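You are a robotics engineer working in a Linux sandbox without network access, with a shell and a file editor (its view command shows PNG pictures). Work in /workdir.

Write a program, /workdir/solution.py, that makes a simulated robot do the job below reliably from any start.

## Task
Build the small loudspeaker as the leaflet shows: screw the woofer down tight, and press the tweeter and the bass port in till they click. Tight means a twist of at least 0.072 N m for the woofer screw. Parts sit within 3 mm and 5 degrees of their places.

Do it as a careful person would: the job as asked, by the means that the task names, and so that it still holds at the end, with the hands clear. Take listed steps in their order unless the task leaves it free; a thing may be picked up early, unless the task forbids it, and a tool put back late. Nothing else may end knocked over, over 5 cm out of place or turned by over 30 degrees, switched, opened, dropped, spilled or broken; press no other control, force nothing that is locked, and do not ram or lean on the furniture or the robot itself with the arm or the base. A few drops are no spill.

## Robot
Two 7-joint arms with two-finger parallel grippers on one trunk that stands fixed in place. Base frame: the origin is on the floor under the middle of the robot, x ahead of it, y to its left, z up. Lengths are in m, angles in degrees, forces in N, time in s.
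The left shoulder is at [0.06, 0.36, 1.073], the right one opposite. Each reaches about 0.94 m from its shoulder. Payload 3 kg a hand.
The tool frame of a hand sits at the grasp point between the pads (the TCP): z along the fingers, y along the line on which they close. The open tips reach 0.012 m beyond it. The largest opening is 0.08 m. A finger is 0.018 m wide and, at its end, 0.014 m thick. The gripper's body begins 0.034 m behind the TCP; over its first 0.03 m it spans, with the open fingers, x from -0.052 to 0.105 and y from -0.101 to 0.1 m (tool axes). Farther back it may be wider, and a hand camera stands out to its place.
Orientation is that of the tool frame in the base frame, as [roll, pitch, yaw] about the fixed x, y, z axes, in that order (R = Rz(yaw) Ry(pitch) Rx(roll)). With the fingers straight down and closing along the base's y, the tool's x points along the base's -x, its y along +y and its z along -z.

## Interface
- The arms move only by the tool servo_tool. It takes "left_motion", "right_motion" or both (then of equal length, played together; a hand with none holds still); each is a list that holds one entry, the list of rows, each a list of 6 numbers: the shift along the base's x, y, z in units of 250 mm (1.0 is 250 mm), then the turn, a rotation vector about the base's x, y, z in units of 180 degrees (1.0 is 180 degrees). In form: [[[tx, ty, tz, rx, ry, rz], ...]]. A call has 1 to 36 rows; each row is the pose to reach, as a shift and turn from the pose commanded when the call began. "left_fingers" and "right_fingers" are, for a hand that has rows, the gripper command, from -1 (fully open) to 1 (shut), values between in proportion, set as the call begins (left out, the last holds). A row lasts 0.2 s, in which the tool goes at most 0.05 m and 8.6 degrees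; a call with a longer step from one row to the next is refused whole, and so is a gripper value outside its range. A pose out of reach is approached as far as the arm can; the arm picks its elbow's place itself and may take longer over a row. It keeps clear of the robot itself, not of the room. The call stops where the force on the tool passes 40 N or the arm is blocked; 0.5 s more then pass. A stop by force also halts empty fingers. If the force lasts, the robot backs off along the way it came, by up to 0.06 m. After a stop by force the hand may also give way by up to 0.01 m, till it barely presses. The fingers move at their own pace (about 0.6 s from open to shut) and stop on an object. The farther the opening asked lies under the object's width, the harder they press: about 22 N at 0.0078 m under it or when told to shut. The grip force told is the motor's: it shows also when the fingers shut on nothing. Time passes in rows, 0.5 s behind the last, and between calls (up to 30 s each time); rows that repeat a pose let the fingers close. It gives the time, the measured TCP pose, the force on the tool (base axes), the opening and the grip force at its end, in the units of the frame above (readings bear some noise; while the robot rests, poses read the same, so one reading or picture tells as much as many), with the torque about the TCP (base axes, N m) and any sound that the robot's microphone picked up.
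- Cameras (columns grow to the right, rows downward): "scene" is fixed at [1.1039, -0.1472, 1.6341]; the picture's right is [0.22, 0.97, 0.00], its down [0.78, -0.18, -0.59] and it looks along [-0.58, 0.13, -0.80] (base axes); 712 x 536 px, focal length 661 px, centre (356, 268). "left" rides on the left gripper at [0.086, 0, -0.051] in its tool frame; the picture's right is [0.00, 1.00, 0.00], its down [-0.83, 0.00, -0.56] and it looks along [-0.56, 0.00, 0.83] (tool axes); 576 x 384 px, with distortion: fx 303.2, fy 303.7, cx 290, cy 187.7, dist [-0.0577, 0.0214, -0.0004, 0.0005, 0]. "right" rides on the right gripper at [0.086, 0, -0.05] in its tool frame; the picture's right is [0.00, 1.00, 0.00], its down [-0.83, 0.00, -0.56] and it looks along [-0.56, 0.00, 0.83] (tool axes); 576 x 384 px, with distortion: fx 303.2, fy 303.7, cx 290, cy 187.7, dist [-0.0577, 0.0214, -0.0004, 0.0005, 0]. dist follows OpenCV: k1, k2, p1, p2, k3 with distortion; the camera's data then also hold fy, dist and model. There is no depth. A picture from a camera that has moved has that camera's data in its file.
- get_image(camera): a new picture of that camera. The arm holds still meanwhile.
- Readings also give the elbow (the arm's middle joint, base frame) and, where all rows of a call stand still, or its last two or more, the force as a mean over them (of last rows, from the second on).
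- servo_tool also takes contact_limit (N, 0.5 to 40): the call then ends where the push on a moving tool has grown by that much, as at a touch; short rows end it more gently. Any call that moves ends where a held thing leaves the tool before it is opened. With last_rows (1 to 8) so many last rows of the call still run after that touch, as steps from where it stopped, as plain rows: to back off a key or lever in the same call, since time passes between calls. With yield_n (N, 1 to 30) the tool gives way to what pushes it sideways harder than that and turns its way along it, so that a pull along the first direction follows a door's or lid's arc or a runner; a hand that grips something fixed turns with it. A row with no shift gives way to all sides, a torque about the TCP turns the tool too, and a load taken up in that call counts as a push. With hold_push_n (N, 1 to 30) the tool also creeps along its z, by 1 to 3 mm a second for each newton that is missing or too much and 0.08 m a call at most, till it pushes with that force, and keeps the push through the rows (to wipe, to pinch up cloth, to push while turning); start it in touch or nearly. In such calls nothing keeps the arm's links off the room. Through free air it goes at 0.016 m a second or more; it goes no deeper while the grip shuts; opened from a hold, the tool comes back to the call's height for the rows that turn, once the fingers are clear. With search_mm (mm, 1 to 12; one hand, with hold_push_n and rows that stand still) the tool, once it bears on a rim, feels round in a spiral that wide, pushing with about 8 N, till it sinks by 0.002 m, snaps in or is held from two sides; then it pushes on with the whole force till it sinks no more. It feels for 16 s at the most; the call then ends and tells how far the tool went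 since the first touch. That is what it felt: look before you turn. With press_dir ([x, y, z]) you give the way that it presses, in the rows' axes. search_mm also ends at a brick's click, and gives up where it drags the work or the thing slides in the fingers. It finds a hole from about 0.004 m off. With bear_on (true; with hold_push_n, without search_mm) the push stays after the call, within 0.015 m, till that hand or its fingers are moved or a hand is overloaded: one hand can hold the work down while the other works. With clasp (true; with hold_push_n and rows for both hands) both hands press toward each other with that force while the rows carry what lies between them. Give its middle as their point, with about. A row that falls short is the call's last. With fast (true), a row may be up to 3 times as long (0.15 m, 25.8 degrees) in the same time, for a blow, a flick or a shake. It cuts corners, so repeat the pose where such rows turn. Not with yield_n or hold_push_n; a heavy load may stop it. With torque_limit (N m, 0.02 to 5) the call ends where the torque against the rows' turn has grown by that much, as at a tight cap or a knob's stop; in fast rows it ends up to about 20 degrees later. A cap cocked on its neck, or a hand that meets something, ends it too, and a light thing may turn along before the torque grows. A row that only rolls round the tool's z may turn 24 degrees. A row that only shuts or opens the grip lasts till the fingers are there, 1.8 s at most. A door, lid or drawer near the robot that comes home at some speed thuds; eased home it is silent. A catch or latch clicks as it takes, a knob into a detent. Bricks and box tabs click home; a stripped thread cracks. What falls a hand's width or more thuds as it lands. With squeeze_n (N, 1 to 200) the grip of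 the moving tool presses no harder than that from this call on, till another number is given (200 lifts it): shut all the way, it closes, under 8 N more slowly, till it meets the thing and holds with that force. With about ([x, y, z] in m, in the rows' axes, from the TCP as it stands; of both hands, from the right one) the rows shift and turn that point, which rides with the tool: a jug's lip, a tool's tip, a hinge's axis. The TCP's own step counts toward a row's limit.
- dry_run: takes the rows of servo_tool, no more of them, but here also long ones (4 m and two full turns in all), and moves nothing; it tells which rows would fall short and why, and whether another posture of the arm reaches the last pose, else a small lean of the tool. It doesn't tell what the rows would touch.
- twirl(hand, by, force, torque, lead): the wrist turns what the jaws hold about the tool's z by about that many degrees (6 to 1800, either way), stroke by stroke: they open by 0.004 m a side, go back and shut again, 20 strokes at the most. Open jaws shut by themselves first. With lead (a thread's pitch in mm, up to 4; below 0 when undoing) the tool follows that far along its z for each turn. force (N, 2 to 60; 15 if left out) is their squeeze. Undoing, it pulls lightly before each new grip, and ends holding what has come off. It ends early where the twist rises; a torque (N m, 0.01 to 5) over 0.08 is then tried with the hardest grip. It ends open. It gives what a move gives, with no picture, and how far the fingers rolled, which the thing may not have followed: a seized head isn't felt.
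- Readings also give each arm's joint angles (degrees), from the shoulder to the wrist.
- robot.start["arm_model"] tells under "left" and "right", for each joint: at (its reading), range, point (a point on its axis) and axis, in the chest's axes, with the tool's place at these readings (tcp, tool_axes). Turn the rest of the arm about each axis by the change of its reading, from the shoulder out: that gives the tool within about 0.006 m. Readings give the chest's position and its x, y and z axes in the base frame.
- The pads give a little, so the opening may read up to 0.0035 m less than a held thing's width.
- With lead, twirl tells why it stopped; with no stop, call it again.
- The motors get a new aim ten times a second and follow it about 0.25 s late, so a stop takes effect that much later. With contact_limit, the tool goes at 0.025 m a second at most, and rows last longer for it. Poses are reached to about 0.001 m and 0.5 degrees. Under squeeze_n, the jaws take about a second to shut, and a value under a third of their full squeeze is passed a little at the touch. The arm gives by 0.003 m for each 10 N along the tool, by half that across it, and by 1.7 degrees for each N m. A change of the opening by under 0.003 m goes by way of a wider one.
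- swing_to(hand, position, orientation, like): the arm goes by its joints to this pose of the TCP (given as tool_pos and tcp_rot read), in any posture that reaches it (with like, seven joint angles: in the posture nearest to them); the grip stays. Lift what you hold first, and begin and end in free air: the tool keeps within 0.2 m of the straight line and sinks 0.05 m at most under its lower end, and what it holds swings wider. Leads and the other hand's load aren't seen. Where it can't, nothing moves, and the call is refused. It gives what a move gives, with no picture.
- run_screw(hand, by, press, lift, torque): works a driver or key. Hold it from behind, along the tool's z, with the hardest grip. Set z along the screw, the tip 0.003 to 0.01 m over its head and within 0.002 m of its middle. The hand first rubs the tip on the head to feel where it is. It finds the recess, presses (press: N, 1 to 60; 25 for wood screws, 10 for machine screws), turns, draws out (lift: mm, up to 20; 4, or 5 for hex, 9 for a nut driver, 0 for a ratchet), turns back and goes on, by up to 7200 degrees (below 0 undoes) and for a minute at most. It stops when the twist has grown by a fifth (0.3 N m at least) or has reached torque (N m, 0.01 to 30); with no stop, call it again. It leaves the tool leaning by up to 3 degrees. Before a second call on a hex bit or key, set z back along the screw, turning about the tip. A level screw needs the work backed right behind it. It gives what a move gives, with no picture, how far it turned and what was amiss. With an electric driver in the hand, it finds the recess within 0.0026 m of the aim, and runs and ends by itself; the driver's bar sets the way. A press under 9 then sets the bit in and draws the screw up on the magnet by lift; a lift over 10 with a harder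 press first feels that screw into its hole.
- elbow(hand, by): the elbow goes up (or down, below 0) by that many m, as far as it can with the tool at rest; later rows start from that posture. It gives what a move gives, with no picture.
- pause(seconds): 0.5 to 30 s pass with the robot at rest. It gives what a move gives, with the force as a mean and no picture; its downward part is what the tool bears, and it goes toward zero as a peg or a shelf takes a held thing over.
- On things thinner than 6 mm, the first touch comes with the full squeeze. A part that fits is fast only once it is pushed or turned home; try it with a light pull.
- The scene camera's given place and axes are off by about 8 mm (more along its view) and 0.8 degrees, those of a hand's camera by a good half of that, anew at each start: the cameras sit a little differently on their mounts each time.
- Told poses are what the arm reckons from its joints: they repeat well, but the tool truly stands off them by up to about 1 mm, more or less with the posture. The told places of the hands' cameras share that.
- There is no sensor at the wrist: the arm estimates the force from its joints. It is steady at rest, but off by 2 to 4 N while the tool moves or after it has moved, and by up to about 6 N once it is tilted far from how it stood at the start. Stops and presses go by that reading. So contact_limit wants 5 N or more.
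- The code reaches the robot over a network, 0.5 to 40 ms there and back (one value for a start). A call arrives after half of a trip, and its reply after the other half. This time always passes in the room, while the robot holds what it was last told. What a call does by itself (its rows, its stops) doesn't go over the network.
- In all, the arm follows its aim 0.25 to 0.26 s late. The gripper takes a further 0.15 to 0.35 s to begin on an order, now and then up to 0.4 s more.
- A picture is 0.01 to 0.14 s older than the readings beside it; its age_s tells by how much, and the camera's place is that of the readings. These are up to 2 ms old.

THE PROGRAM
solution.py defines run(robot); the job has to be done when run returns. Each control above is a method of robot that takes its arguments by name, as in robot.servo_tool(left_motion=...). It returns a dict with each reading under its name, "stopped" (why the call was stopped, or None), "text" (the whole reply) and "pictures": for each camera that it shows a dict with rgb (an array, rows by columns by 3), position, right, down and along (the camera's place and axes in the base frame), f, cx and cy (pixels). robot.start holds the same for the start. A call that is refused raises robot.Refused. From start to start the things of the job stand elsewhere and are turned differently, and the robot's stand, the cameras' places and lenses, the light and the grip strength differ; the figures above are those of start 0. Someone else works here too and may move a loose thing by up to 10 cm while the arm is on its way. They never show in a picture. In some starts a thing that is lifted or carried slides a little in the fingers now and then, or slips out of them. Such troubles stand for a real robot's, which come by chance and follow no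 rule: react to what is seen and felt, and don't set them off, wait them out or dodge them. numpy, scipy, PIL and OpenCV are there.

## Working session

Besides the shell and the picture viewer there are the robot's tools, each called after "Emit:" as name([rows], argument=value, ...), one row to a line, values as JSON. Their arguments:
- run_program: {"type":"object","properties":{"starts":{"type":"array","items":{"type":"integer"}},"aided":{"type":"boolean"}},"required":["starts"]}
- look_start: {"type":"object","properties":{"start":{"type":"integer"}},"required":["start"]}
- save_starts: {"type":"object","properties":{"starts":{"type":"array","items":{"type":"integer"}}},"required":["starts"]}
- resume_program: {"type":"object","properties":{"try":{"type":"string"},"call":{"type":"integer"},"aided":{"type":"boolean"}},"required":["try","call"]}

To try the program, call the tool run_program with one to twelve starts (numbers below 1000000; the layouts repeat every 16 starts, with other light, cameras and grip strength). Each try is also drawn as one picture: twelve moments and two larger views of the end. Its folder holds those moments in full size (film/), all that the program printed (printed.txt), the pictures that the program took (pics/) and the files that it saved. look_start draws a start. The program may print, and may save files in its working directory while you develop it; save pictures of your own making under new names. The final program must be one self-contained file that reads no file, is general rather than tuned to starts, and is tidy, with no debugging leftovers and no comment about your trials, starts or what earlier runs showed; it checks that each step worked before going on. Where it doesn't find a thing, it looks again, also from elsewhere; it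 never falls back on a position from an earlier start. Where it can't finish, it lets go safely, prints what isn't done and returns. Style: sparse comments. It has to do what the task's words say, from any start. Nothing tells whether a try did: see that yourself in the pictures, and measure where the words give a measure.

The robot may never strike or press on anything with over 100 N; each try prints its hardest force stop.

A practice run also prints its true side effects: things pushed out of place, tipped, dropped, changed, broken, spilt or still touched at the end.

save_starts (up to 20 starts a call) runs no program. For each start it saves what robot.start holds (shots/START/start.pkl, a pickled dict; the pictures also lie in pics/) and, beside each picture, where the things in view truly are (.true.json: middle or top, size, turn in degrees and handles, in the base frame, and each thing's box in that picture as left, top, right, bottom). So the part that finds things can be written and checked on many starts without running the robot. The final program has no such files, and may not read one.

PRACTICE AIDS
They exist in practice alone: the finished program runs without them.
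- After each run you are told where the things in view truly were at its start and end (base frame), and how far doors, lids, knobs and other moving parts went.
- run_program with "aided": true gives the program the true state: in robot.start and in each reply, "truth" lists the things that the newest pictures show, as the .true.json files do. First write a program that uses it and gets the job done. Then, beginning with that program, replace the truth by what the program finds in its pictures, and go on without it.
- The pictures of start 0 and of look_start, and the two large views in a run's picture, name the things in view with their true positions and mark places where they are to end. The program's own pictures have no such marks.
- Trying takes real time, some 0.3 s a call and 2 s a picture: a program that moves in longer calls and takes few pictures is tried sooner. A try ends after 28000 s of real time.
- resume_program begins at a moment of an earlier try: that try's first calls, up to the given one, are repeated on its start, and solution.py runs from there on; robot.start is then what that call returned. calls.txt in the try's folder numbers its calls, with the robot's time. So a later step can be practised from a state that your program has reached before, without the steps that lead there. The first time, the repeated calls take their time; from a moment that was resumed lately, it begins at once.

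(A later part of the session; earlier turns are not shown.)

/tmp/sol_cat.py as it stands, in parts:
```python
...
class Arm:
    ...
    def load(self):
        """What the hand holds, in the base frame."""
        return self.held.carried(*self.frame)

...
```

Emit:
run_program(starts=[200,201,202,203,204,205,206,207,208,209,210,213], aided=true)

```text
start 200: the program ran to its end; ended at 2667 s after 1662 calls; force stops 4, the hardest at 40 N; side effects: nearfield port on the floor; picture: runs/076_start200/film.png
truly, at the start (base frame, m): loudspeaker cabinet middle [0.559, -0.021, 0.78], turned -3.0 degrees; woofer middle [0.426, 0.009, 0.753], turned -14.0 degrees; woofer screw middle [0.651, -0.151, 0.74], turned 115.0 degrees; woofer screw middle [0.514, 0.113, 0.74], turned -147.0 degrees; woofer screw middle [0.642, 0.065, 0.74], turned 39.0 degrees; woofer screw middle [0.76, 0.016, 0.74], turned -2.0 degrees; tweeter middle [0.467, 0.127, 0.742], turned 103.0 degrees; bass port middle [0.454, -0.113, 0.762], turned 7.0 degrees; electric cross screwdriver middle [0.723, 0.138, 0.889], turned 8.0 degrees; loudspeaker leaflet middle [0.64, 0.356, 0.863], turned 14.0 degrees; way bar (green end pushed in: it drives in; red: o middle [0.723, 0.133, 0.838], slid to 0.005 (shut -0.005, open 0.005); electric cross screwdriver shaft middle [0.723, 0.138, 0.785], turned to -0.0 degrees (shut 0.0, open 360.0); yellow screwdriver block middle [0.722, 0.139, 0.765], turned 8.0 degrees; cross screwdriver middle [0.74, -0.098, 0.745], turned -1.0 degrees; woofer screw block middle [0.715, -0.027, 0.742], turned 0.0 degrees
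truly, at the end (base frame, m): loudspeaker cabinet middle [0.531, -0.099, 0.78], turned -103.0 degrees; woofer middle [0.531, -0.099, 0.819], turned -104.0 degrees; woofer screw middle [0.493, -0.122, 0.827], turned 176.0 degrees; woofer screw middle [0.568, -0.076, 0.827], turned -20.0 degrees; woofer screw middle [0.508, -0.062, 0.827], turned 33.0 degrees; woofer screw middle [0.554, -0.136, 0.827], turned -90.0 degrees; tweeter middle [0.484, 0.091, 0.742], turned -94.0 degrees; bass port middle [0.435, 0.06, 0.016], turned -65.0 degrees
truly, parts that move: way bar (green end pushed in: it drives in; red: o slides from -5 (shut) to 5 (open) mm: 5 at the start, 5 to 5 on the way, 5 at the end; electric cross screwdriver shaft turns from 0 (shut) to 360 (open) degrees: -0 at the start, -10884 to -0 on the way, -10884 at the end
  call 201 run_down<drive ['heard: thud, thud']
Setback: Trouble('the cabinet is not where it was seen') call 205 pic 47 ['drive', 'aim', 'locate']
  call 242 run_down<drive ['stopped in row 30 (left hand): the force on the tool passed its limit at 40 N (the reading']
  call 243 run_down<drive ['stopped in row 30 (left hand): the force on the tool passed its limit at 40 N (the reading']
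  call 272 run_down<drive ['stopped in row 30 (left hand): the force on the tool passed its limit at 40 N (the reading']
  call 274 run_down<drive ['stopped in row 4 (left hand): the force on the tool passed its limit at 40 N (the readings']
Setback: Trouble('the tweeter did not go in') call 500 pic 91 ['fit', 'insert']
Setback: Trouble('the tweeter did not go in') call 674 pic 117 ['fit', 'insert']
Setback: Trouble('the tweeter did not go in') call 857 pic 145 ['fit', 'insert']
Setback: Trouble('the tweeter did not go in') call 1054 pic 176 ['fit', 'insert']
Setback: Trouble('the tweeter did not go in') call 1251 pic 209 ['fit', 'insert']
Setback: Trouble('the tweeter did not go in') call 1451 pic 242 ['fit', 'insert']
Setback: Trouble('the tweeter did not go in') call 1653 pic 275 ['fit', 'insert']
Not done: set the tweeter in; press the tweeter home; set the bass port in; press the bass port home.
calls 1662 t 2667.0

start 201: the program did not end by itself; ended at 74 s after 40 calls; force stops 0; side effects: none; picture: runs/076_start201/film.png
truly, at the start (base frame, m): loudspeaker cabinet middle [0.562, -0.002, 0.78], turned 3.0 degrees; woofer middle [0.404, 0.03, 0.753], turned -102.0 degrees; woofer screw middle [0.545, 0.124, 0.74], turned -96.0 degrees; woofer screw middle [0.839, 0.025, 0.74], turned -143.0 degrees; woofer screw middle [0.482, 0.031, 0.74], turned 15.0 degrees; tweeter middle [0.534, 0.17, 0.742], turned -98.0 degrees; bass port middle [0.412, -0.126, 0.762], turned 63.0 degrees; loudspeaker leaflet middle [0.578, 0.358, 0.863], turned 6.0 degrees; electric cross screwdriver middle [0.707, 0.09, 0.889], turned 13.0 degrees; way bar (green end pushed in: it drives in; red: o middle [0.708, 0.086, 0.838], slid to 0.005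 (shut -0.005, open 0.005); electric cross screwdriver shaft middle [0.707, 0.091, 0.785], turned to -0.0 degrees (shut 0.0, open 360.0); yellow screwdriver block middle [0.707, 0.092, 0.765], turned 13.0 degrees; woofer screw block middle [0.715, -0.027, 0.742], turned 0.0 degrees; cross screwdriver middle [0.752, -0.105, 0.745], turned 1.0 degrees
truly, at the end (base frame, m): loudspeaker cabinet middle [0.562, -0.002, 0.78], turned 3.0 degrees; woofer middle [0.404, 0.03, 0.753], turned -102.0 degrees; woofer screw middle [0.545, 0.124, 0.74], turned -96.0 degrees; woofer screw middle [0.839, 0.025, 0.74], turned -143.0 degrees; woofer screw middle [0.482, 0.031, 0.74], turned 15.0 degrees; tweeter middle [0.534, 0.17, 0.742], turned -98.0 degrees; bass port middle [0.412, -0.126, 0.762], turned 63.0 degrees; electric cross screwdriver middle [0.707, 0.09, 0.889], turned 13.0 degrees; way bar (green end pushed in: it drives in; red: o middle [0.708, 0.086, 0.838], slid to 0.005 (shut -0.005, open 0.005); electric cross screwdriver shaft middle [0.707, 0.091, 0.785], turned to -0.0 degrees (shut 0.0, open 360.0); yellow screwdriver block middle [0.707, 0.092, 0.765], turned 13.0 degrees; woofer screw block middle [0.715, -0.027, 0.742], turned 0.0 degrees; cross screwdriver middle [0.752, -0.105, 0.745], turned 1.0 degrees; power valve middle [0.899, -0.012, 0.804], turned -130.0 degrees; loudspeaker leaflet middle [0.578, 0.358, 0.863], turned 6.0 degrees; power valve middle [0.899, 0.068, 0.804], turned -75.0 degrees
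truly, parts that move: way bar (green end pushed in: it drives in; red: o slides from -5 (shut) to 5 (open) mm: 5 at the start, 5 to 5 on the way, 5 at the end; electric cross screwdriver shaft turns from 0 (shut) to 360 (open) degrees: -0 at the start, -0 to -0 on the way, -0 at the end

start 202: the program ran to its end; ended at 2613 s after 1672 calls; force stops 1, the hardest at 40 N; side effects: none; picture: runs/076_start202/film.png
truly, at the start (base frame, m): loudspeaker cabinet middle [0.545, 0.071, 0.78], turned 4.0 degrees; woofer middle [0.412, 0.164, 0.753], turned 135.0 degrees; woofer screw middle [0.629, 0.052, 0.74], turned 24.0 degrees; woofer screw middle [0.63, 0.207, 0.74], turned 63.0 degrees; woofer screw middle [0.711, 0.105, 0.74], turned -45.0 degrees; tweeter middle [0.533, 0.26, 0.742], turned -153.0 degrees; bass port middle [0.398, 0.032, 0.762], turned 40.0 degrees; loudspeaker leaflet middle [0.668, 0.433, 0.863], turned 3.0 degrees; electric cross screwdriver middle [0.709, 0.197, 0.889], turned 8.0 degrees; way bar (green end pushed in: it drives in; red: o middle [0.71, 0.193, 0.838], slid to 0.005 (shut -0.005, open 0.005); electric cross screwdriver shaft middle [0.709, 0.198, 0.785], turned to -0.0 degrees (shut 0.0, open 360.0); yellow screwdriver block middle [0.709, 0.198, 0.765], turned 8.0 degrees; cross screwdriver middle [0.756, -0.004, 0.745], turned -4.0 degrees; woofer screw block middle [0.715, 0.073, 0.742], turned 0.0 degrees
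truly, at the end (base frame, m): loudspeaker cabinet middle [0.476, 0.13, 0.78], turned -175.0 degrees; woofer middle [0.476, 0.13, 0.819], turned 5.0 degrees; woofer screw middle [0.505, 0.164, 0.827], turned -27.0 degrees; woofer screw middle [0.443, 0.158, 0.827], turned -15.0 degrees; woofer screw middle [0.51, 0.102, 0.827], turned 57.0 degrees; woofer screw middle [0.448, 0.096, 0.827], turned 171.0 degrees; tweeter middle [0.597, 0.195, 0.742], turned 161.0 degrees
truly, parts that move: way bar (green end pushed in: it drives in; red: o slides from -5 (shut) to 5 (open) mm: 5 at the start, 5 to 5 on the way, 5 at the end; electric cross screwdriver shaft turns from 0 (shut) to 360 (open) degrees: -0 at the start, -10920 to 0.1 on the way, -10920 at the end
Setback: Trouble('the port is not where it was seen') call 158 pic 40 ['fit', 'fetch', 'make_room', 'take', 'grasp', 'locate']
  call 231 run_down<drive ['stopped in row 4 (left hand): the force on the tool passed its limit at 40 N (the readings']
  call 259 run_down<drive ['heard: thud, thud']
Setback: Trouble('the cabinet is not where it was seen') call 263 pic 60 ['drive', 'aim', 'locate']
Setback: Trouble('the tweeter did not go in') call 514 pic 100 ['fit', 'insert']
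Setback: Trouble('the tweeter did not go in') call 700 pic 130 ['fit', 'insert']
Setback: Trouble('the tweeter did not go in') call 882 pic 158 ['fit', 'insert']
Setback: Trouble('the tweeter did not go in') call 1078 pic 189 ['fit', 'insert']
Setback: Trouble('the tweeter did not go in') call 1275 pic 222 ['fit', 'insert']
Setback: Trouble('the tweeter did not go in') call 1467 pic 253 ['fit', 'insert']
Setback: Trouble('the tweeter did not go in') call 1664 pic 284 ['fit', 'insert']
Not done: set the tweeter in; press the tweeter home; set the bass port in; press the bass port home.
calls 1672 t 2613.2

start 203: the program ran to its end; ended at 791 s after 381 calls; force stops 0; side effects: none; picture: runs/076_start203/film.png
truly, at the start (base frame, m): loudspeaker cabinet middle [0.545, 0.003, 0.78], turned -1.0 degrees; woofer middle [0.407, -0.032, 0.753], turned 0.0 degrees; woofer screw middle [0.657, -0.141, 0.74], turned -173.0 degrees; woofer screw middle [0.498, -0.153, 0.74], turned 56.0 degrees; woofer screw middle [0.799, 0.06, 0.74], turned 51.0 degrees; woofer screw middle [0.706, -0.063, 0.74], turned 81.0 degrees; tweeter middle [0.377, 0.154, 0.742], turned 170.0 degrees; bass port middle [0.409, -0.11, 0.762], turned -67.0 degrees; electric cross screwdriver middle [0.68, 0.117, 0.889], turned 28.0 degrees; way bar (green end pushed in: it drives in; red: o middle [0.682, 0.113, 0.838], slid to 0.005 (shut -0.005, open 0.005); loudspeaker leaflet middle [0.596, 0.328, 0.863], turned -10.0 degrees; electric cross screwdriver shaft middle [0.68, 0.118, 0.785], turned to -0.0 degrees (shut 0.0, open 360.0); yellow screwdriver block middle [0.68, 0.118, 0.765], turned 28.0 degrees; woofer screw block middle [0.715, -0.027, 0.742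], turned 0.0 degrees; power valve middle [0.899, 0.068, 0.804], turned -75.0 degrees; cross screwdriver middle [0.74, -0.1, 0.745], turned 0.0 degrees
truly, at the end (base frame, m): loudspeaker cabinet middle [0.545, 0.003, 0.78], turned -2.0 degrees; woofer middle [0.545, 0.003, 0.819], turned -92.0 degrees; woofer screw middle [0.513, -0.027, 0.827], turned 42.0 degrees; woofer screw middle [0.515, 0.035, 0.827], turned 133.0 degrees; woofer screw middle [0.577, 0.033, 0.827], turned 137.0 degrees; woofer screw middle [0.575, -0.029, 0.827], turned -47.0 degrees; tweeter middle [0.547, 0.07, 0.827], turned -146.0 degrees; bass port middle [0.543, -0.064, 0.803], turned -174.0 degrees
truly, parts that move: way bar (green end pushed in: it drives in; red: o slides from -5 (shut) to 5 (open) mm: 5 at the start, 5 to 5 on the way, 5 at the end; electric cross screwdriver shaft turns from 0 (shut) to 360 (open) degrees: -0 at the start, -10080.4 to -0 on the way, -10080.4 at the end
Setback: Trouble('the woofer is not where it was seen') call 52 pic 20 ['fit', 'fetch', 'take', 'grasp', 'locate']
The loudspeaker is built.
calls 381 t 791.0

start 204: the program ran to its end; ended at 1031 s after 466 calls; force stops 0; side effects: none; picture: runs/076_start204/film.png
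truly, at the start (base frame, m): loudspeaker cabinet middle [0.555, -0.012, 0.78], turned 0.0 degrees; woofer middle [0.426, -0.016, 0.753], turned 24.0 degrees; woofer screw middle [0.478, -0.149, 0.74], turned -128.0 degrees; woofer screw middle [0.642, 0.115, 0.74], turned -150.0 degrees; woofer screw middle [0.8, -0.043, 0.74], turned 134.0 degrees; woofer screw middle [0.559, 0.108, 0.74], turned 54.0 degrees; tweeter middle [0.387, 0.088, 0.742], turned 83.0 degrees; bass port middle [0.493, 0.127, 0.762], turned 168.0 degrees; electric cross screwdriver middle [0.725, 0.089, 0.889], turned -13.0 degrees; loudspeaker leaflet middle [0.591, 0.319, 0.863], turned -7.0 degrees; way bar (green end pushed in: it drives in; red: o middle [0.724, 0.085, 0.838], slid to 0.005 (shut -0.005, open 0.005); electric cross screwdriver shaft middle [0.726, 0.09, 0.785], turned to -0.0 degrees (shut 0.0, open 360.0); yellow screwdriver block middle [0.726, 0.09, 0.765], turned -13.0 degrees; cross screwdriver middle [0.732, -0.091, 0.745], turned -4.0 degrees; woofer screw block middle [0.715, -0.027, 0.742], turned 0.0 degrees; power valve middle [0.899, 0.068, 0.804], turned -75.0 degrees
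truly, at the end (base frame, m): loudspeaker cabinet middle [0.557, -0.012, 0.78], turned -2.0 degrees; woofer middle [0.557, -0.013, 0.819], turned 178.0 degrees; woofer screw middle [0.527, 0.02, 0.827], turned -29.0 degrees; woofer screw middle [0.589, 0.017, 0.827], turned -96.0 degrees; woofer screw middle [0.587, -0.044, 0.827], turned 163.0 degrees; woofer screw middle [0.525, -0.042, 0.827], turned 116.0 degrees; tweeter middle [0.559, 0.055, 0.827], turned 53.0 degrees; bass port middle [0.555, -0.079, 0.803], turned 151.0 degrees
truly, parts that move: way bar (green end pushed in: it drives in; red: o slides from -5 (shut) to 5 (open) mm: 5 at the start, 5 to 5 on the way, 5 at the end; electric cross screwdriver shaft turns from 0 (shut) to 360 (open) degrees: -0 at the start, -10184.9 to -0 on the way, -10184.9 at the end
  call 58 move<follow_route<travel<aim<i ['stopped in row 7 (left hand): the held thing left the tool; the commanded pose is now the ']
Setback: Trouble('the woofer left the fingers') call 59 pic 21 ['fit', 'insert', 'aim', 'travel', 'go', 'follow_route', 'move', 'servo']
  call 89 move<follow_route<travel<reach ['stopped in row 11 (left hand): the held thing left the tool; the commanded pose is now the']
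Setback: Trouble('the woofer left the fingers') call 90 pic 31 ['fit', 'fetch', 'lay_out', 'put_down', 'reach', 'travel', 'go', 'follow_route', 'move', 'servo']
Setback: Trouble('the tweeter is not where it was seen') call 386 pic 87 ['fit', 'fetch', 'take', 'grasp', 'locate']
The loudspeaker is built.
calls 466 t 1031.2

start 205: the program ran to its end; ended at 784 s after 386 calls; force stops 0; side effects: none; picture: runs/076_start205/film.png
truly, at the start (base frame, m): loudspeaker cabinet middle [0.554, 0.062, 0.78], turned 5.0 degrees; woofer middle [0.423, 0.268, 0.753], turned -90.0 degrees; woofer screw middle [0.349, 0.063, 0.74], turned 15.0 degrees; woofer screw middle [0.643, 0.216, 0.74], turned -87.0 degrees; woofer screw middle [0.453, 0.177, 0.74], turned 145.0 degrees; woofer screw middle [0.789, 0.109, 0.74], turned -176.0 degrees; tweeter middle [0.54, 0.252, 0.742], turned -108.0 degrees; bass port middle [0.433, 0.113, 0.762], turned 84.0 degrees; loudspeaker leaflet middle [0.57, 0.45, 0.863], turned -4.0 degrees; cross screwdriver middle [0.755, -0.001, 0.745], turned 14.0 degrees; electric cross screwdriver middle [0.732, 0.188, 0.889], turned -21.0 degrees; woofer screw block middle [0.715, 0.073, 0.742], turned 0.0 degrees; way bar (green end pushed in: it drives in; red: o middle [0.731, 0.184, 0.838], slid to 0.005 (shut -0.005, open 0.005); driver valve middle [0.899, 0.008, 0.786], turned -115.0 degrees; electric cross screwdriver shaft middle [0.732, 0.189, 0.785], turned to -0.0 degrees (shut 0.0, open 360.0)
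truly, at the end (base frame, m): loudspeaker cabinet middle [0.552, 0.06, 0.78], turned 1.0 degrees; woofer middle [0.552, 0.061, 0.819], turned -90.0 degrees; woofer screw middle [0.521, 0.091, 0.827], turned 109.0 degrees; woofer screw middle [0.583, 0.092, 0.827], turned 21.0 degrees; woofer screw middle [0.521, 0.029, 0.827], turned 155.0 degrees; woofer screw middle [0.583, 0.03, 0.827], turned 134.0 degrees; tweeter middle [0.551, 0.127, 0.827], turned -93.0 degrees; bass port middle [0.553, -0.007, 0.803], turned 40.0 degrees
truly, parts that move: way bar (green end pushed in: it drives in; red: o slides from -5 (shut) to 5 (open) mm: 5 at the start, 5 to 5 on the way, 5 at the end; electric cross screwdriver shaft turns from 0 (shut) to 360 (open) degrees: -0 at the start, -10838.6 to -0 on the way, -10838.6 at the end
The loudspeaker is built.
calls 386 t 783.6

start 206: the program ran to its end; ended at 936 s after 444 calls; force stops 2, the hardest at 40 N; side effects: none; picture: runs/076_start206/film.png
truly, at the start (base frame, m): loudspeaker cabinet middle [0.556, -0.029, 0.78], turned 4.0 degrees; woofer middle [0.43, -0.102, 0.753], turned -7.0 degrees; woofer screw middle [0.823, 0.057, 0.74], turned 76.0 degrees; woofer screw middle [0.478, 0.179, 0.74], turned 78.0 degrees; woofer screw middle [0.653, -0.137, 0.74], turned 107.0 degrees; tweeter middle [0.425, 0.127, 0.742], turned 35.0 degrees; bass port middle [0.582, 0.125, 0.762], turned -133.0 degrees; loudspeaker leaflet middle [0.592, 0.331, 0.863], turned 6.0 degrees; electric cross screwdriver middle [0.72, 0.115, 0.889], turned -4.0 degrees; way bar (green end pushed in: it drives in; red: o middle [0.72, 0.111, 0.838], slid to 0.005 (shut -0.005, open 0.005); electric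 cross screwdriver shaft middle [0.72, 0.116, 0.785], turned to -0.0 degrees (shut 0.0, open 360.0); yellow screwdriver block middle [0.72, 0.116, 0.765], turned -4.0 degrees; cross screwdriver middle [0.753, -0.081, 0.745], turned 2.0 degrees; woofer screw block middle [0.715, -0.027, 0.742], turned 0.0 degrees; power valve middle [0.899, 0.068, 0.804], turned -75.0 degrees; driver valve middle [0.899, -0.092, 0.786], turned -115.0 degrees
truly, at the end (base frame, m): loudspeaker cabinet middle [0.556, -0.029, 0.78], turned 4.0 degrees; woofer middle [0.556, -0.029, 0.819], turned 4.0 degrees; woofer screw middle [0.585, 0.004, 0.827], turned 176.0 degrees; woofer screw middle [0.523, 0.0, 0.827], turned 174.0 degrees; woofer screw middle [0.527, -0.062, 0.827], turned -22.0 degrees; woofer screw middle [0.589, -0.058, 0.827], turned 42.0 degrees; tweeter middle [0.551, 0.038, 0.827], turned -142.0 degrees; bass port middle [0.561, -0.096, 0.803], turned -128.0 degrees
truly, parts that move: way bar (green end pushed in: it drives in; red: o slides from -5 (shut) to 5 (open) mm: 5 at the start, 5 to 5 on the way, 5 at the end; electric cross screwdriver shaft turns from 0 (shut) to 360 (open) degrees: -0 at the start, -10076.9 to -0 on the way, -10076.9 at the end
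  call 273 run_down<drive ['stopped in row 27 (left hand): the force on the tool passed its limit at 40 N (the reading']
  call 275 run_down<drive ['stopped in row 4 (left hand): the force on the tool passed its limit at 40 N (the readings']
  call 317 move<follow_route<travel<aim<i ['stopped in row 7 (left hand): the held thing left the tool; the commanded pose is now the ']
Setback: Trouble('the tweeter left the fingers') call 318 pic 63 ['fit', 'insert', 'aim', 'travel', 'go', 'follow_route', 'move', 'servo']
Setback: NoWay('no way to place the tweeter') call 366 pic 78 ['fit', 'way_to_place']
The loudspeaker is built.
calls 444 t 935.7

start 207: the program ran to its end; ended at 677 s after 343 calls; force stops 0; side effects: none; picture: runs/076_start207/film.png
truly, at the start (base frame, m): loudspeaker cabinet middle [0.551, 0.005, 0.78], turned 0.0 degrees; woofer middle [0.411, 0.013, 0.753], turned 33.0 degrees; woofer screw middle [0.825, 0.045, 0.74], turned -161.0 degrees; woofer screw middle [0.6, 0.146, 0.74], turned -3.0 degrees; woofer screw middle [0.54, 0.161, 0.74], turned -84.0 degrees; woofer screw middle [0.742, 0.017, 0.74], turned -9.0 degrees; tweeter middle [0.496, 0.198, 0.742], turned -89.0 degrees; bass port middle [0.409, -0.091, 0.762], turned 62.0 degrees; loudspeaker leaflet middle [0.612, 0.35, 0.863], turned -1.0 degrees; cross screwdriver middle [0.729, -0.118, 0.745], turned 2.0 degrees; electric cross screwdriver middle [0.732, 0.117, 0.889], turned -6.0 degrees; woofer screw block middle [0.715, -0.027, 0.742], turned 0.0 degrees; way bar (green end pushed in: it drives in; red: o middle [0.732, 0.112, 0.838], slid to 0.005 (shut -0.005, open 0.005); driver valve middle [0.899, -0.092, 0.786], turned -115.0 degrees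; power valve middle [0.899, -0.012, 0.804], turned -130.0 degrees; electric cross screwdriver shaft middle [0.732, 0.118, 0.785], turned to -0.0 degrees (shut 0.0, open 360.0)
truly, at the end (base frame, m): loudspeaker cabinet middle [0.552, 0.005, 0.78], turned -2.0 degrees; woofer middle [0.552, 0.005, 0.819], turned -2.0 degrees; woofer screw middle [0.52, -0.025, 0.827], turned 138.0 degrees; woofer screw middle [0.522, 0.037, 0.827], turned 116.0 degrees; woofer screw middle [0.582, -0.027, 0.827], turned -72.0 degrees; woofer screw middle [0.584, 0.035, 0.827], turned 33.0 degrees; tweeter middle [0.554, 0.072, 0.827], turned -106.0 degrees; bass port middle [0.549, -0.062, 0.803], turned -15.0 degrees
truly, parts that move: way bar (green end pushed in: it drives in; red: o slides from -5 (shut) to 5 (open) mm: 5 at the start, 5 to 5 on the way, 5 at the end; electric cross screwdriver shaft turns from 0 (shut) to 360 (open) degrees: -0 at the start, -10610.1 to -0 on the way, -10610.1 at the end
The loudspeaker is built.
calls 343 t 677.5

start 208: the program ran to its end; ended at 704 s after 356 calls; force stops 1, the hardest at 40 N; side effects: none; picture: runs/076_start208/film.png
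truly, at the start (base frame, m): loudspeaker cabinet middle [0.555, -0.012, 0.78], turned 0.0 degrees; woofer middle [0.404, -0.02, 0.753], turned 114.0 degrees; woofer screw middle [0.566, -0.139, 0.74], turned 154.0 degrees; woofer screw middle [0.489, 0.136, 0.74], turned -74.0 degrees; woofer screw middle [0.629, 0.003, 0.74], turned 1.0 degrees; woofer screw middle [0.482, -0.067, 0.74], turned -170.0 degrees; tweeter middle [0.394, 0.14, 0.742], turned 108.0 degrees; bass port middle [0.421, 0.076, 0.762], turned 168.0 degrees; loudspeaker leaflet middle [0.674, 0.306, 0.863], turned 15.0 degrees; electric cross screwdriver middle [0.764, 0.071, 0.889], turned 26.0 degrees; way bar (green end pushed in: it drives in; red: o middle [0.767, 0.066, 0.838], slid to 0.005 (shut -0.005, open 0.005); electric cross screwdriver shaft middle [0.764, 0.071, 0.785], turned to -0.0 degrees (shut 0.0, open 360.0); yellow screwdriver block middle [0.764, 0.071, 0.765], turned 26.0 degrees; cross screwdriver middle [0.756, -0.103, 0.745], turned 2.0 degrees; woofer screw block middle [0.715, -0.027, 0.742], turned 0.0 degrees; power valve middle [0.899, 0.068, 0.804], turned -75.0 degrees
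truly, at the end (base frame, m): loudspeaker cabinet middle [0.554, -0.013, 0.78], turned -1.0 degrees; woofer middle [0.555, -0.013, 0.819], turned 179.0 degrees; woofer screw middle [0.585, -0.044, 0.827], turned 94.0 degrees; woofer screw middle [0.524, 0.019, 0.827], turned 23.0 degrees; woofer screw middle [0.586, 0.018, 0.827], turned -55.0 degrees; woofer screw middle [0.523, -0.043, 0.827], turned -43.0 degrees; tweeter middle [0.555, 0.054, 0.827], turned 77.0 degrees; bass port middle [0.553, -0.08, 0.803], turned 101.0 degrees
truly, parts that move: way bar (green end pushed in: it drives in; red: o slides from -5 (shut) to 5 (open) mm: 5 at the start, 5 to 5 on the way, 5 at the end; electric cross screwdriver shaft turns from 0 (shut) to 360 (open) degrees: -0 at the start, -10078.8 to -0 on the way, -10078.8 at the end
  call 268 run_down<drive ['stopped in row 30 (left hand): the force on the tool passed its limit at 40 N (the reading']
The loudspeaker is built.
calls 356 t 704.2

start 209: the program ran to its end; ended at 745 s after 371 calls; force stops 0; side effects: none; picture: runs/076_start209/film.png
truly, at the start (base frame, m): loudspeaker cabinet middle [0.555, -0.012, 0.78], turned 0.0 degrees; woofer middle [0.42, 0.03, 0.753], turned -175.0 degrees; woofer screw middle [0.341, -0.01, 0.74], turned -177.0 degrees; woofer screw middle [0.631, 0.127, 0.74], turned -6.0 degrees; woofer screw middle [0.843, -0.062, 0.74], turned 62.0 degrees; woofer screw middle [0.719, -0.137, 0.74], turned -67.0 degrees; tweeter middle [0.52, 0.165, 0.742], turned -166.0 degrees; bass port middle [0.384, -0.053, 0.762], turned -177.0 degrees; loudspeaker leaflet middle [0.633, 0.342, 0.863], turned 4.0 degrees; electric cross screwdriver middle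 [0.722, 0.127, 0.889], turned -9.0 degrees; cross screwdriver middle [0.74, -0.1, 0.745], turned 0.0 degrees; way bar (green end pushed in: it drives in; red: o middle [0.721, 0.123, 0.838], slid to 0.005 (shut -0.005, open 0.005); woofer screw block middle [0.715, -0.027, 0.742], turned 0.0 degrees; electric cross screwdriver shaft middle [0.722, 0.128, 0.785], turned to -0.0 degrees (shut 0.0, open 360.0); driver valve middle [0.899, -0.092, 0.786], turned -115.0 degrees; yellow screwdriver block middle [0.722, 0.128, 0.765], turned -9.0 degrees
truly, at the end (base frame, m): loudspeaker cabinet middle [0.558, -0.01, 0.78], turned -1.0 degrees; woofer middle [0.557, -0.01, 0.819], turned 179.0 degrees; woofer screw middle [0.527, 0.022, 0.827], turned 81.0 degrees; woofer screw middle [0.526, -0.04, 0.827], turned -57.0 degrees; woofer screw middle [0.589, 0.02, 0.827], turned -168.0 degrees; woofer screw middle [0.588, -0.042, 0.827], turned 62.0 degrees; tweeter middle [0.559, 0.057, 0.827], turned -178.0 degrees; bass port middle [0.556, -0.077, 0.803], turned 92.0 degrees
truly, parts that move: way bar (green end pushed in: it drives in; red: o slides from -5 (shut) to 5 (open) mm: 5 at the start, 5 to 5 on the way, 5 at the end; electric cross screwdriver shaft turns from 0 (shut) to 360 (open) degrees: -0 at the start, -9824.8 to -0 on the way, -9824.8 at the end
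  call 57 retreat<travel<reach<close_vie ['right hand out of reach, approached as far as the arm can: row 26 (row 26: the arm is stre']
The loudspeaker is built.
calls 371 t 745.0

start 210: the program ran to its end; ended at 1880 s after 784 calls; force stops 1, the hardest at 40 N; side effects: nearfield screw on the floor; nearfield tool was pushed out of place; picture: runs/076_start210/film.png
truly, at the start (base frame, m): loudspeaker cabinet middle [0.555, -0.012, 0.78], turned 0.0 degrees; woofer middle [0.407, 0.024, 0.753], turned -15.0 degrees; woofer screw middle [0.602, -0.134, 0.74], turned -101.0 degrees; woofer screw middle [0.64, 0.066, 0.74], turned 26.0 degrees; woofer screw middle [0.809, -0.039, 0.74], turned 111.0 degrees; tweeter middle [0.415, 0.197, 0.742], turned -67.0 degrees; bass port middle [0.458, -0.108, 0.762], turned -94.0 degrees; electric cross screwdriver middle [0.659, 0.146, 0.889], turned -7.0 degrees; way bar (green end pushed in: it drives in; red: o middle [0.658, 0.141, 0.838], slid to 0.005 (shut -0.005, open 0.005); loudspeaker leaflet middle [0.567, 0.363, 0.863], turned 4.0 degrees; cross screwdriver middle [0.733, -0.095, 0.745], turned -6.0 degrees; woofer screw block middle [0.715, -0.027, 0.742], turned 0.0 degrees; electric cross screwdriver shaft middle [0.659, 0.147, 0.785], turned to -0.0 degrees (shut 0.0, open 360.0); driver valve middle [0.899, -0.092, 0.786], turned -115.0 degrees; yellow screwdriver block middle [0.659, 0.147, 0.765], turned -7.0 degrees; power valve middle [0.899, -0.012, 0.804], turned -130.0 degrees
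truly, at the end (base frame, m): loudspeaker cabinet middle [0.555, -0.012, 0.78], turned 0.0 degrees; woofer middle [0.555, -0.012, 0.819], turned 90.0 degrees; woofer screw middle [0.524, 0.019, 0.832], turned -157.0 degrees; woofer screw middle [0.524, -0.043, 0.832], turned 60.0 degrees; woofer screw middle [0.586, -0.043, 0.832], turned -106.0 degrees; tweeter middle [0.415, 0.197, 0.742], turned -67.0 degrees; bass port middle [0.416, -0.017, 0.746], turned -146.0 degrees; electric cross screwdriver middle [0.599, 0.174, 0.889], turned -7.0 degrees
truly, parts that move: way bar (green end pushed in: it drives in; red: o slides from -5 (shut) to 5 (open) mm: 5 at the start, 5 to 5 on the way, 5 at the end; electric cross screwdriver shaft turns from 0 (shut) to 360 (open) degrees: -0 at the start, -0 to -0 on the way, -0 at the end
  call 84 move<follow_route<travel<aim<i ['stopped in row 7 (right hand): the held thing left the tool; the commanded pose is now the']
Setback: Trouble('the woofer left the fingers') call 85 pic 31 ['fit', 'insert', 'aim', 'travel', 'go', 'follow_route', 'move', 'servo']
  call 212 move<follow_route<travel<aim<g ['heard: thud, thud', 'stopped in row 7 (right hand): the held thing left the tool; the commanded pose is now the']
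Setback: Trouble('the screw left the fingers') call 213 pic 60 ['fit', 'gauge_beside', 'aim', 'travel', 'go', 'follow_route', 'move', 'servo']
  call 276 move<follow_route<travel<aim<g ['heard: thud']
Setback: Trouble('the screw left the fingers') call 277 pic 80 ['fit', 'gauge_beside', 'aim', 'travel', 'go', 'follow_route', 'move', 'servo']
Setback: Trouble('the screw left the fingers') call 345 pic 102 ['fit', 'empty_hands', 'set_down', 'put_down', 'reach', 'travel', 'go', 'follow_route', 'move', 'servo']
  call 415 fingers<grasp<take<fetch<fit ['stopped in row 1 (right hand): the force on the tool passed its limit at 40 N (the reading']
Setback: Trouble('the screw is not in sight') call 446 pic 131 ['fit', 'fetch', 'one']
Setback: Trouble('the screw is not where it was seen') call 505 pic 151 ['fit', 'fetch', 'lay_out', 'take', 'grasp', 'locate']
Setback: Trouble('the screw is not in sight') call 559 pic 172 ['fit', 'fetch', 'one']
Setback: Trouble('the screw is not in sight') call 625 pic 193 ['fit', 'fetch', 'one']
Setback: Trouble('the screw is not in sight') call 659 pic 206 ['fit', 'fetch', 'one']
Setback: Trouble('the screw is not in sight') call 722 pic 229 ['fit', 'fetch', 'one']
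Setback: Trouble('the screw is not in sight') call 782 pic 252 ['fit', 'fetch', 'one']
Not done: put the screws in; put the stand back; drive the screws; check the screws; set the tweeter in; press the tweeter home; set the bass port in; press the bass port home.
calls 784 t 1880.0

start 213: the program ran to its end; ended at 872 s after 454 calls; force stops 1, the hardest at 40 N; side effects: none; picture: runs/076_start213/film.png
truly, at the start (base frame, m): loudspeaker cabinet middle [0.555, 0.095, 0.78], turned 1.0 degrees; woofer middle [0.4, 0.014, 0.753], turned 36.0 degrees; woofer screw middle [0.789, 0.166, 0.74], turned 147.0 degrees; woofer screw middle [0.469, 0.103, 0.74], turned -138.0 degrees; woofer screw middle [0.664, 0.109, 0.74], turned 28.0 degrees; woofer screw middle [0.552, 0.251, 0.74], turned -162.0 degrees; tweeter middle [0.439, 0.205, 0.742], turned -2.0 degrees; bass port middle [0.418, 0.106, 0.762], turned -75.0 degrees; loudspeaker leaflet middle [0.577, 0.401, 0.863], turned 5.0 degrees; electric cross screwdriver middle [0.689, 0.186, 0.889], turned -16.0 degrees; way bar (green end pushed in: it drives in; red: o middle [0.688, 0.182, 0.838], slid to 0.005 (shut -0.005, open 0.005); electric cross screwdriver shaft middle [0.689, 0.187, 0.785], turned to -0.0 degrees (shut 0.0, open 360.0); yellow screwdriver block middle [0.69, 0.187, 0.765], turned -16.0 degrees; cross screwdriver middle [0.737, -0.004, 0.745], turned 6.0 degrees; woofer screw block middle [0.715, 0.073, 0.742], turned 0.0 degrees; driver valve middle [0.899, 0.008, 0.786], turned -115.0 degrees
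truly, at the end (base frame, m): loudspeaker cabinet middle [0.556, 0.094, 0.78], turned -3.0 degrees; woofer middle [0.556, 0.094, 0.819], turned 88.0 degrees; woofer screw middle [0.586, 0.061, 0.827], turned -176.0 degrees; woofer screw middle [0.524, 0.065, 0.827], turned 96.0 degrees; woofer screw middle [0.589, 0.123, 0.827], turned 63.0 degrees; woofer screw middle [0.527, 0.127, 0.827], turned -43.0 degrees; tweeter middle [0.56, 0.161, 0.827], turned 55.0 degrees; bass port middle [0.553, 0.027, 0.803], turned 175.0 degrees
truly, parts that move: way bar (green end pushed in: it drives in; red: o slides from -5 (shut) to 5 (open) mm: 5 at the start, 5 to 5 on the way, 5 at the end; electric cross screwdriver shaft turns from 0 (shut) to 360 (open) degrees: -0 at the start, -10010.6 to -0 on the way, -10010.6 at the end
  call 53 retreat<travel<reach<close_vie ['left hand out of reach, approached as far as the arm can: row 22 (row 22: the arm is stret']
  call 377 run_down<drive ['stopped in row 4 (left hand): the force on the tool passed its limit at 40 N (the readings']
The loudspeaker is built.
calls 454 t 871.8
```

```bash
cd /workdir; cat runs/076_start201/printed.txt | tail -20; tail -5 runs/076_start201/log.txt | cut -c1-200; tail -3 runs/076_start201/calls.txt | cut -c1-200; ls -la --time-style=full-iso runs/076_start201 | tail -8; free -m; df -h /workdir | tail -1; dmesg 2>/dev/null | tail -3
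```

```text
36 pic 15 right view_about<calibrate<look_round
37 t72.2 r move<follow_route<travel<reach<view_about<calibrate<look_round [0.5914, -0.0031, 0.9165] [179.9, -24.8, -179.9] w0.08 F[-0.4, -0.3, 0.5] q[30, 39, 1, 83, 12, 80, 26] 
38 pic 16 right view_about<calibrate<look_round
39 t74.3 r move<follow_route<travel<reach<view_about<calibrate<look_round [0.5547, 0.0031, 0.9211] [180.0, -0.3, 139.8] w0.08 F[1.8, -0.2, -1.0] q[44, 22, -8, 113, 5, 46, 73] 
40 pic 17 right view_about<calibrate<look_round
38 72.2 s get_image
39 74.3 s servo_tool
40 74.3 s get_image
-rw-r--r--   1 agent agent  669492 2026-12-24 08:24:26.513985074 +0000 p013.pkl
-rw-r--r--   1 agent agent  669490 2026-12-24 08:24:37.741985548 +0000 p014.pkl
-rw-r--r--   1 agent agent  669493 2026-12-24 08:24:40.529812065 +0000 p015.pkl
-rw-r--r--   1 agent agent  669483 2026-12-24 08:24:44.078347253 +0000 p016.pkl
-rw-r--r--   1 agent agent  669490 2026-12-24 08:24:46.573985920 +0000 p017.pkl
drwxr-xr-x   2 agent agent    4096 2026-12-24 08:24:46.505412479 +0000 pics
-rw-r--r--   1 agent agent       0 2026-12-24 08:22:43.540508938 +0000 printed.txt
-rw-r--r--   1 agent agent  114845 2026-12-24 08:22:42.817338011 +0000 solution.py
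               total        used        free      shared  buff/cache   available
Mem:            3984         368        2935          13         927        3616
Swap:              0           0           0
/dev/vda        252G   12G   71G  14% /
```

```bash
cd /workdir && awk '{ if ($1 ~ /^[0-9]+$/) k=$1; if (k>=186 && k<=206) print }' runs/076_start200/log.txt | cut -c1-190; echo;  awk '{ if ($1 ~ /^[0-9]+$/) k=$1; if (k>=220 && k<=264) print }' runs/076_start202/log.txt | grep -v "sink<\|move<" | cut -c1-190
```

```text
186 t329.2 l move<follow_route<travel<aim<drive [0.722, 0.1382, 1.0505] [179.8, -0.2, -171.3] w0.042 F[-0.6, 0.8, -3.8] q[14, 28, 6, 82, -3, 70, 29] 
187 t332.3 l move<follow_route<travel<aim<drive [0.5068, -0.0585, 1.0489] [-179.9, 0.0, -170.1] w0.0419 F[0.6, -0.2, -3.2] q[30, 12, 15, 106, -3, 62, 55] 
188 pic 46 left aim<drive
   # locate 0.72 cabinet err [-2.7  0.5  0. ] yaw 0.3 tilt 0.0/0
   # held 0.80 driver err [-0.7  0.6 -0.2] yaw -1.0 tilt 0.4/0
189 t333.6 l move<aim<drive [0.5038, -0.0582, 1.0501] [-179.9, -0.1, -169.6] w0.0419 F[0.3, 0.7, -4.2] q[30, 12, 15, 107, -3, 62, 56] 
190 t334.7 l sink<run_down<drive [0.5043, -0.056, 1.0462] [-179.9, -0.1, -169.6] w0.0419 F[-0.2, 0.9, -3.3] q[29, 12, 15, 107, -3, 61, 56] 
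191 t335.8 l sink<run_down<drive [0.5044, -0.0559, 1.0424] [-179.9, -0.1, -169.6] w0.0419 F[0.4, 0.2, -1.0] q[29, 12, 15, 108, -3, 61, 56] 
192 t336.9 l sink<run_down<drive [0.5053, -0.0561, 1.0377] [-179.9, -0.1, -169.6] w0.0419 F[0.7, -0.4, -2.8] q[29, 13, 15, 108, -4, 60, 56] 
193 t339.2 l feel<run_down<drive [0.5053, -0.0568, 1.0333] [-179.8, -0.1, -169.7] w0.0419 F[-0.1, -0.6, -3.2] q[30, 13, 15, 108, -4, 60, 56] ['touch']
194 t341.1 l feel<run_down<drive [0.5051, -0.0567, 1.0326] [-179.8, -0.1, -169.7] w0.0419 F[0.0, -0.9, -3.9] q[29, 13, 15, 108, -4, 59, 56] ['touch']
195 t342.8 l feel<run_down<drive [0.505, -0.0569, 1.0326] [-179.8, -0.1, -169.7] w0.0419 F[-0.2, -0.7, -4.5] q[29, 13, 15, 108, -4, 59, 56] ['touch']
196 t349.5 l run_down<drive [0.5049, -0.057, 1.0321] [-179.9, 0.1, -169.7] w0.0419 F[0.3, -0.9, 4.3] q[30, 13, 15, 108, -4, 59, 56] 
197 t356.2 l run_down<drive [0.5055, -0.0569, 1.0297] [180.0, 0.1, -169.6] w0.0419 F[0.2, -1.6, 4.4] q[30, 13, 14, 108, -4, 59, 56] 
198 t363.1 l run_down<drive [0.5058, -0.0561, 1.0283] [-179.8, 0.1, -169.5] w0.0419 F[0.2, -0.3, -1.3] q[30, 13, 14, 108, -4, 59, 56] ['touch']
199 t370.2 l run_down<drive [0.5056, -0.0565, 1.0274] [-179.8, 0.1, -169.2] w0.0419 F[0.0, 1.6, 2.8] q[30, 13, 14, 108, -4, 59, 56] 
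200 t371.8 l run_down<drive [0.5057, -0.0563, 1.0274] [-179.8, 0.1, -169.0] w0.0419 F[0.6, 0.3, -3.4] q[30, 13, 14, 109, -4, 58, 57] ['touch']
201 t378.5 l run_down<drive [0.5058, -0.0568, 1.027] [-178.9, -0.1, -169.4] w0.0419 F[-1.1, -1.3, 2.0] q[29, 13, 15, 109, -3, 58, 56] ['heard: thud, thud']
202 t380.6 l run_down<drive [0.5061, -0.0566, 1.0276] [-178.8, -0.1, -169.8] w0.042 F[-0.9, -0.2, -3.1] q[29, 13, 15, 109, -3, 58, 55] ['touch']
   # run_down True sunk 8.5
203 t381.7 l rise<drive [0.5059, -0.0565, 1.0553] [-178.9, -0.1, -169.3] w0.042 F[0.7, 0.7, -4.3] q[29, 11, 15, 107, -2, 61, 55] 
   # place (0, np.float64(3.552713678800501e-15), 0)
204 t383.2 l move<follow_route<travel<aim<drive [0.5557, 0.0132, 1.05] [179.8, 0.2, -169.6] w0.042 F[-0.2, 0.7, -3.5] q[24, 11, 12, 108, -3, 62, 47] 
205 pic 47 left aim<drive
   # locate raised Trouble('the cabinet is not where it was seen') last share 0.04
   # SETBACK Trouble('the cabinet is not where it was seen') 
206 t387.8 l move<follow_route<park<travel<reach<view_about<survey<look_round [0.4997, 0.3112, 1.2904] [180.0, 0.0, 179.9] w0.042 F[1.0, 0.4, -4.2] q[12, -19, -4, 107, -1, 92, 8] 

223 t407.4 l feel<run_down<drive [0.5174, 0.0397, 1.0337] [180.0, -1.2, -158.4] w0.0425 F[1.1, -0.5, -1.1] q[19, 4, 16, 119, 0, 58, 57] ['touch']
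224 t408.9 l feel<run_down<drive [0.5177, 0.0395, 1.0337] [180.0, -1.2, -158.4] w0.0425 F[1.5, -2.0, -1.1] q[19, 4, 16, 119, 0, 58, 57] ['touch']
225 t415.6 l run_down<drive [0.5172, 0.0397, 1.0332] [-179.9, -1.1, -158.4] w0.0425 F[1.1, -0.9, 4.4] q[19, 4, 16, 119, 0, 57, 57] 
226 t422.4 l run_down<drive [0.5174, 0.0397, 1.0308] [180.0, -1.1, -158.4] w0.0425 F[0.7, -2.3, 5.2] q[19, 5, 16, 119, 0, 57, 57] 
227 t428.5 l run_down<drive [0.5177, 0.0394, 1.028] [-180.0, -1.2, -158.2] w0.0425 F[1.3, -1.0, -2.6] q[19, 5, 16, 119, 0, 57, 57] ['touch']
228 t435.1 l run_down<drive [0.5179, 0.0393, 1.0286] [-180.0, -1.2, -158.4] w0.0421 F[-0.5, -0.4, 5.8] q[19, 5, 16, 119, 0, 57, 57] 
229 t437.3 l run_down<drive [0.5181, 0.0389, 1.0266] [-180.0, -1.3, -158.3] w0.0421 F[0.2, -0.9, -4.2] q[19, 5, 16, 119, 0, 57, 57] ['touch']
230 t444.1 l run_down<drive [0.5183, 0.0386, 1.0266] [179.9, -1.3, -158.3] w0.0421 F[0.4, -0.7, 3.7] q[19, 5, 16, 119, 0, 57, 57] 
231 t445.5 l run_down<drive [0.5183, 0.0393, 1.0275] [179.9, -1.2, -157.9] w0.0421 F[-0.2, -1.0, -0.9] q[19, 5, 16, 119, 0, 57, 57] ['stopped in row 4 (left hand): the force on the tool pass
   # run_down True sunk 8.9
232 t446.9 l rise<drive [0.5182, 0.0393, 1.0549] [179.9, -1.2, -157.9] w0.0421 F[-0.4, -1.0, -4.2] q[19, 3, 16, 117, 0, 61, 57] 
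   # place (0, np.float64(14.999999999999986), 0)
234 pic 58 left aim<drive
   # locate 0.86 cabinet err [-0.7 -0.3  0. ] yaw 0.5 tilt 0.0/0
   # held 0.71 driver err [ 0.7 -0.7 -1.1] yaw -1.4 tilt 0.1/0
239 t455.2 l feel<run_down<drive [0.5749, 0.1051, 1.0312] [179.8, -1.2, -160.2] w0.0421 F[1.0, -1.3, -2.2] q[15, 7, 12, 115, -1, 58, 47] ['touch']
240 t456.8 l feel<run_down<drive [0.5751, 0.1049, 1.0312] [179.7, -1.3, -160.2] w0.0421 F[1.1, -1.9, -1.4] q[15, 8, 12, 115, -1, 59, 47] ['touch']
241 t463.5 l run_down<drive [0.5749, 0.1049, 1.0305] [179.7, -1.3, -160.2] w0.0421 F[1.4, -1.9, 3.6] q[15, 8, 12, 115, -1, 59, 47] 
242 t470.2 l run_down<drive [0.5743, 0.1049, 1.0284] [179.7, -1.3, -160.2] w0.0421 F[2.0, -1.2, 3.4] q[15, 8, 12, 115, -1, 58, 47] 
243 t477.2 l run_down<drive [0.5744, 0.1045, 1.0261] [179.7, -1.4, -160.2] w0.0421 F[1.3, -1.7, -3.6] q[15, 8, 12, 115, -1, 58, 47] ['touch']
244 t483.9 l run_down<drive [0.5745, 0.1045, 1.0261] [179.6, -1.4, -160.1] w0.0421 F[0.4, -0.8, 2.8] q[15, 8, 12, 115, -1, 58, 47] 
245 t486.0 l run_down<drive [0.5748, 0.1043, 1.0258] [179.7, -1.3, -160.2] w0.0421 F[0.8, -0.7, -1.8] q[15, 8, 12, 115, -1, 58, 47] ['touch']
   # run_down True sunk 9.5
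246 t487.1 l rise<drive [0.5746, 0.1042, 1.0538] [179.6, -1.5, -160.2] w0.0421 F[1.0, -0.7, -3.6] q[15, 6, 12, 113, -1, 62, 47] 
   # place (0, np.float64(15.00000000000001), 0)
248 pic 59 left aim<drive
   # locate 0.65 cabinet err [-0.4 -0.1 -0. ] yaw 0.5 tilt 0.0/0
   # held 0.79 driver err [ 0.8 -0.6 -0.7] yaw -0.1 tilt 0.4/0
253 t495.6 l feel<run_down<drive [0.5124, 0.1001, 1.0315] [180.0, -1.3, -160.6] w0.0421 F[1.4, -0.1, -2.8] q[16, -2, 13, 126, 2, 56, 48] ['touch']
254 t497.6 l feel<run_down<drive [0.5126, 0.1002, 1.0316] [180.0, -1.3, -160.6] w0.0421 F[0.1, -0.3, -2.4] q[16, -2, 13, 126, 2, 56, 48] ['touch']
255 t504.3 l run_down<drive [0.5127, 0.1001, 1.0311] [179.9, -1.4, -160.6] w0.0421 F[-0.6, -0.4, 4.2] q[16, -1, 13, 126, 2, 56, 48] 
256 t511.0 l run_down<drive [0.5124, 0.1005, 1.0288] [-179.9, -1.3, -160.6] w0.0421 F[0.1, -0.8, 5.1] q[16, -1, 13, 126, 2, 56, 48] 
257 t517.7 l run_down<drive [0.5129, 0.1003, 1.0256] [-179.9, -1.2, -160.1] w0.0421 F[0.0, -1.0, 5.9] q[16, -1, 13, 127, 2, 55, 48] 
258 t520.3 l run_down<drive [0.5126, 0.0998, 1.0256] [180.0, -1.1, -159.8] w0.0421 F[1.1, -1.4, -3.3] q[16, -1, 14, 127, 1, 55, 49] ['touch']
259 t527.0 l run_down<drive [0.513, 0.1001, 1.0252] [179.3, -0.5, -160.5] w0.0421 F[-0.4, 2.8, 1.3] q[16, -1, 14, 127, 0, 55, 49] ['heard: thud, thud']
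260 t531.2 l run_down<drive [0.5134, 0.1, 1.0254] [179.3, -0.6, -160.4] w0.0421 F[1.0, -0.7, -3.3] q[16, -1, 14, 126, 0, 55, 49] ['touch']
   # run_down True sunk 8.7
261 t532.3 l rise<drive [0.5132, 0.1004, 1.0539] [179.3, -0.6, -160.3] w0.0421 F[0.1, -1.9, -3.2] q[16, -3, 14, 124, 1, 59, 49] 
   # place (0, np.float64(15.000000000000004), 0)
263 pic 60 left aim<drive
   # locate raised Trouble('the cabinet is not where it was seen') last share 0.05
   # SETBACK Trouble('the cabinet is not where it was seen') 
```

```bash
cd /workdir && cat > dev/cy.py <<'EOF'
import glob,pickle,sys,re,os
for r in sorted(sum([glob.glob('/workdir/runs/%s_*'%p) for p in sys.argv[1:]],[])):
    if not os.path.exists(r+'/log.txt'): continue
    L=[l.split() for l in open(r+'/log.txt') if ' pic ' in l]
    idx=[i for i,l in enumerate(L) if 'aim<drive' in l[-1]]
    if not idx: continue
    out=[]
    for i in idx+[idx[-1]+1+k for k in range(1,4)]:
        if i>=len(L): break
        d=pickle.load(open(r+'/p%03d.pkl'%int(L[i][2]),'rb'))
        c=[x for x in d['last'].get('truth',[]) if x['name']=='loudspeaker cabinet']
        if c: out.append('%d'%c[0]['yaw'])
    print(r.split('/')[-1],' '.join(out))
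EOF
python dev/cy.py 06? 07?; grep -l "run_screw" runs/*/calls.txt | head -20
```

```text
062_start102 6 3 3 3 3 3 3 3
062_start105 3 3 3 3 3 3 3
062_start106 5 4 4 3 2 2 2
062_start107 -1 -1 -1 -1 -1 -1 -1
062_start108 0 0 0 0 0 0 0
062_start109 5 5 5 5 5 5 5
062_start110 4 4 4 4 4 4 4
068_start104 -3 -3 -6 -6 -6 -6 -6
068_start111 0 0 0 0 0 0 0
068_start112 1 0 0 0 0 0 0
068_start113 0 -1 -8 -8 -10 -10 -10 -10
068_start114 1 1 1 1 1 1 1
068_start115 3 3 3 3 3 3 3
068_start116 0 0 0 0 0 0 0
068_start117 0 0 0 0 0 0 0
068_start119 -1 -1 -5 -5 -5 -5 -5 -5
070_start117 1 1 1 1 1 1 1
071_start118 6 6 6 6 5 5 5
071_start120 9 9 9 9 9 9 9
071_start121 3 3 3 3 3 3 3
071_start122 5 5 5 5 5 5 5
071_start123 -1 -4 -4 -4 -4 -4 -4
071_start124 0 0 0 0 0 0 0
071_start125 5 5 5 5 5 5 5
071_start126 4 4 4 3 3 3 3
071_start127 0 -1 -1 -1 -1 -1 -1
071_start133 0 -3 -3 -7 -7 -7 -7 -7 -7 -7
076_start200 9 -102 -102 -102 -103 -103 -103 -103 -103
076_start202 4 4 4 -173 -173 -173 -175 -175 -175
076_start203 -1 -1 -1 -1 -2 -2 -2
076_start204 0 0 -2 -2 -2 -2 -2
076_start205 5 5 5 1 1 1 1 1
076_start206 4 4 4 4 4 4 4
076_start207 0 0 0 0 -2 -2 -2
076_start208 -1 -1 -1 -1 -1 -1 -1
076_start209 0 0 0 0 0 0 0
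076_start213 1 -3 -3 -3 -3 -3 -3 -3
runs/006_start0/calls.txt
runs/009_start0/calls.txt
runs/012_start1/calls.txt
runs/013_start1/calls.txt
runs/017_start1/calls.txt
runs/018_start1/calls.txt
runs/020_start2/calls.txt
```

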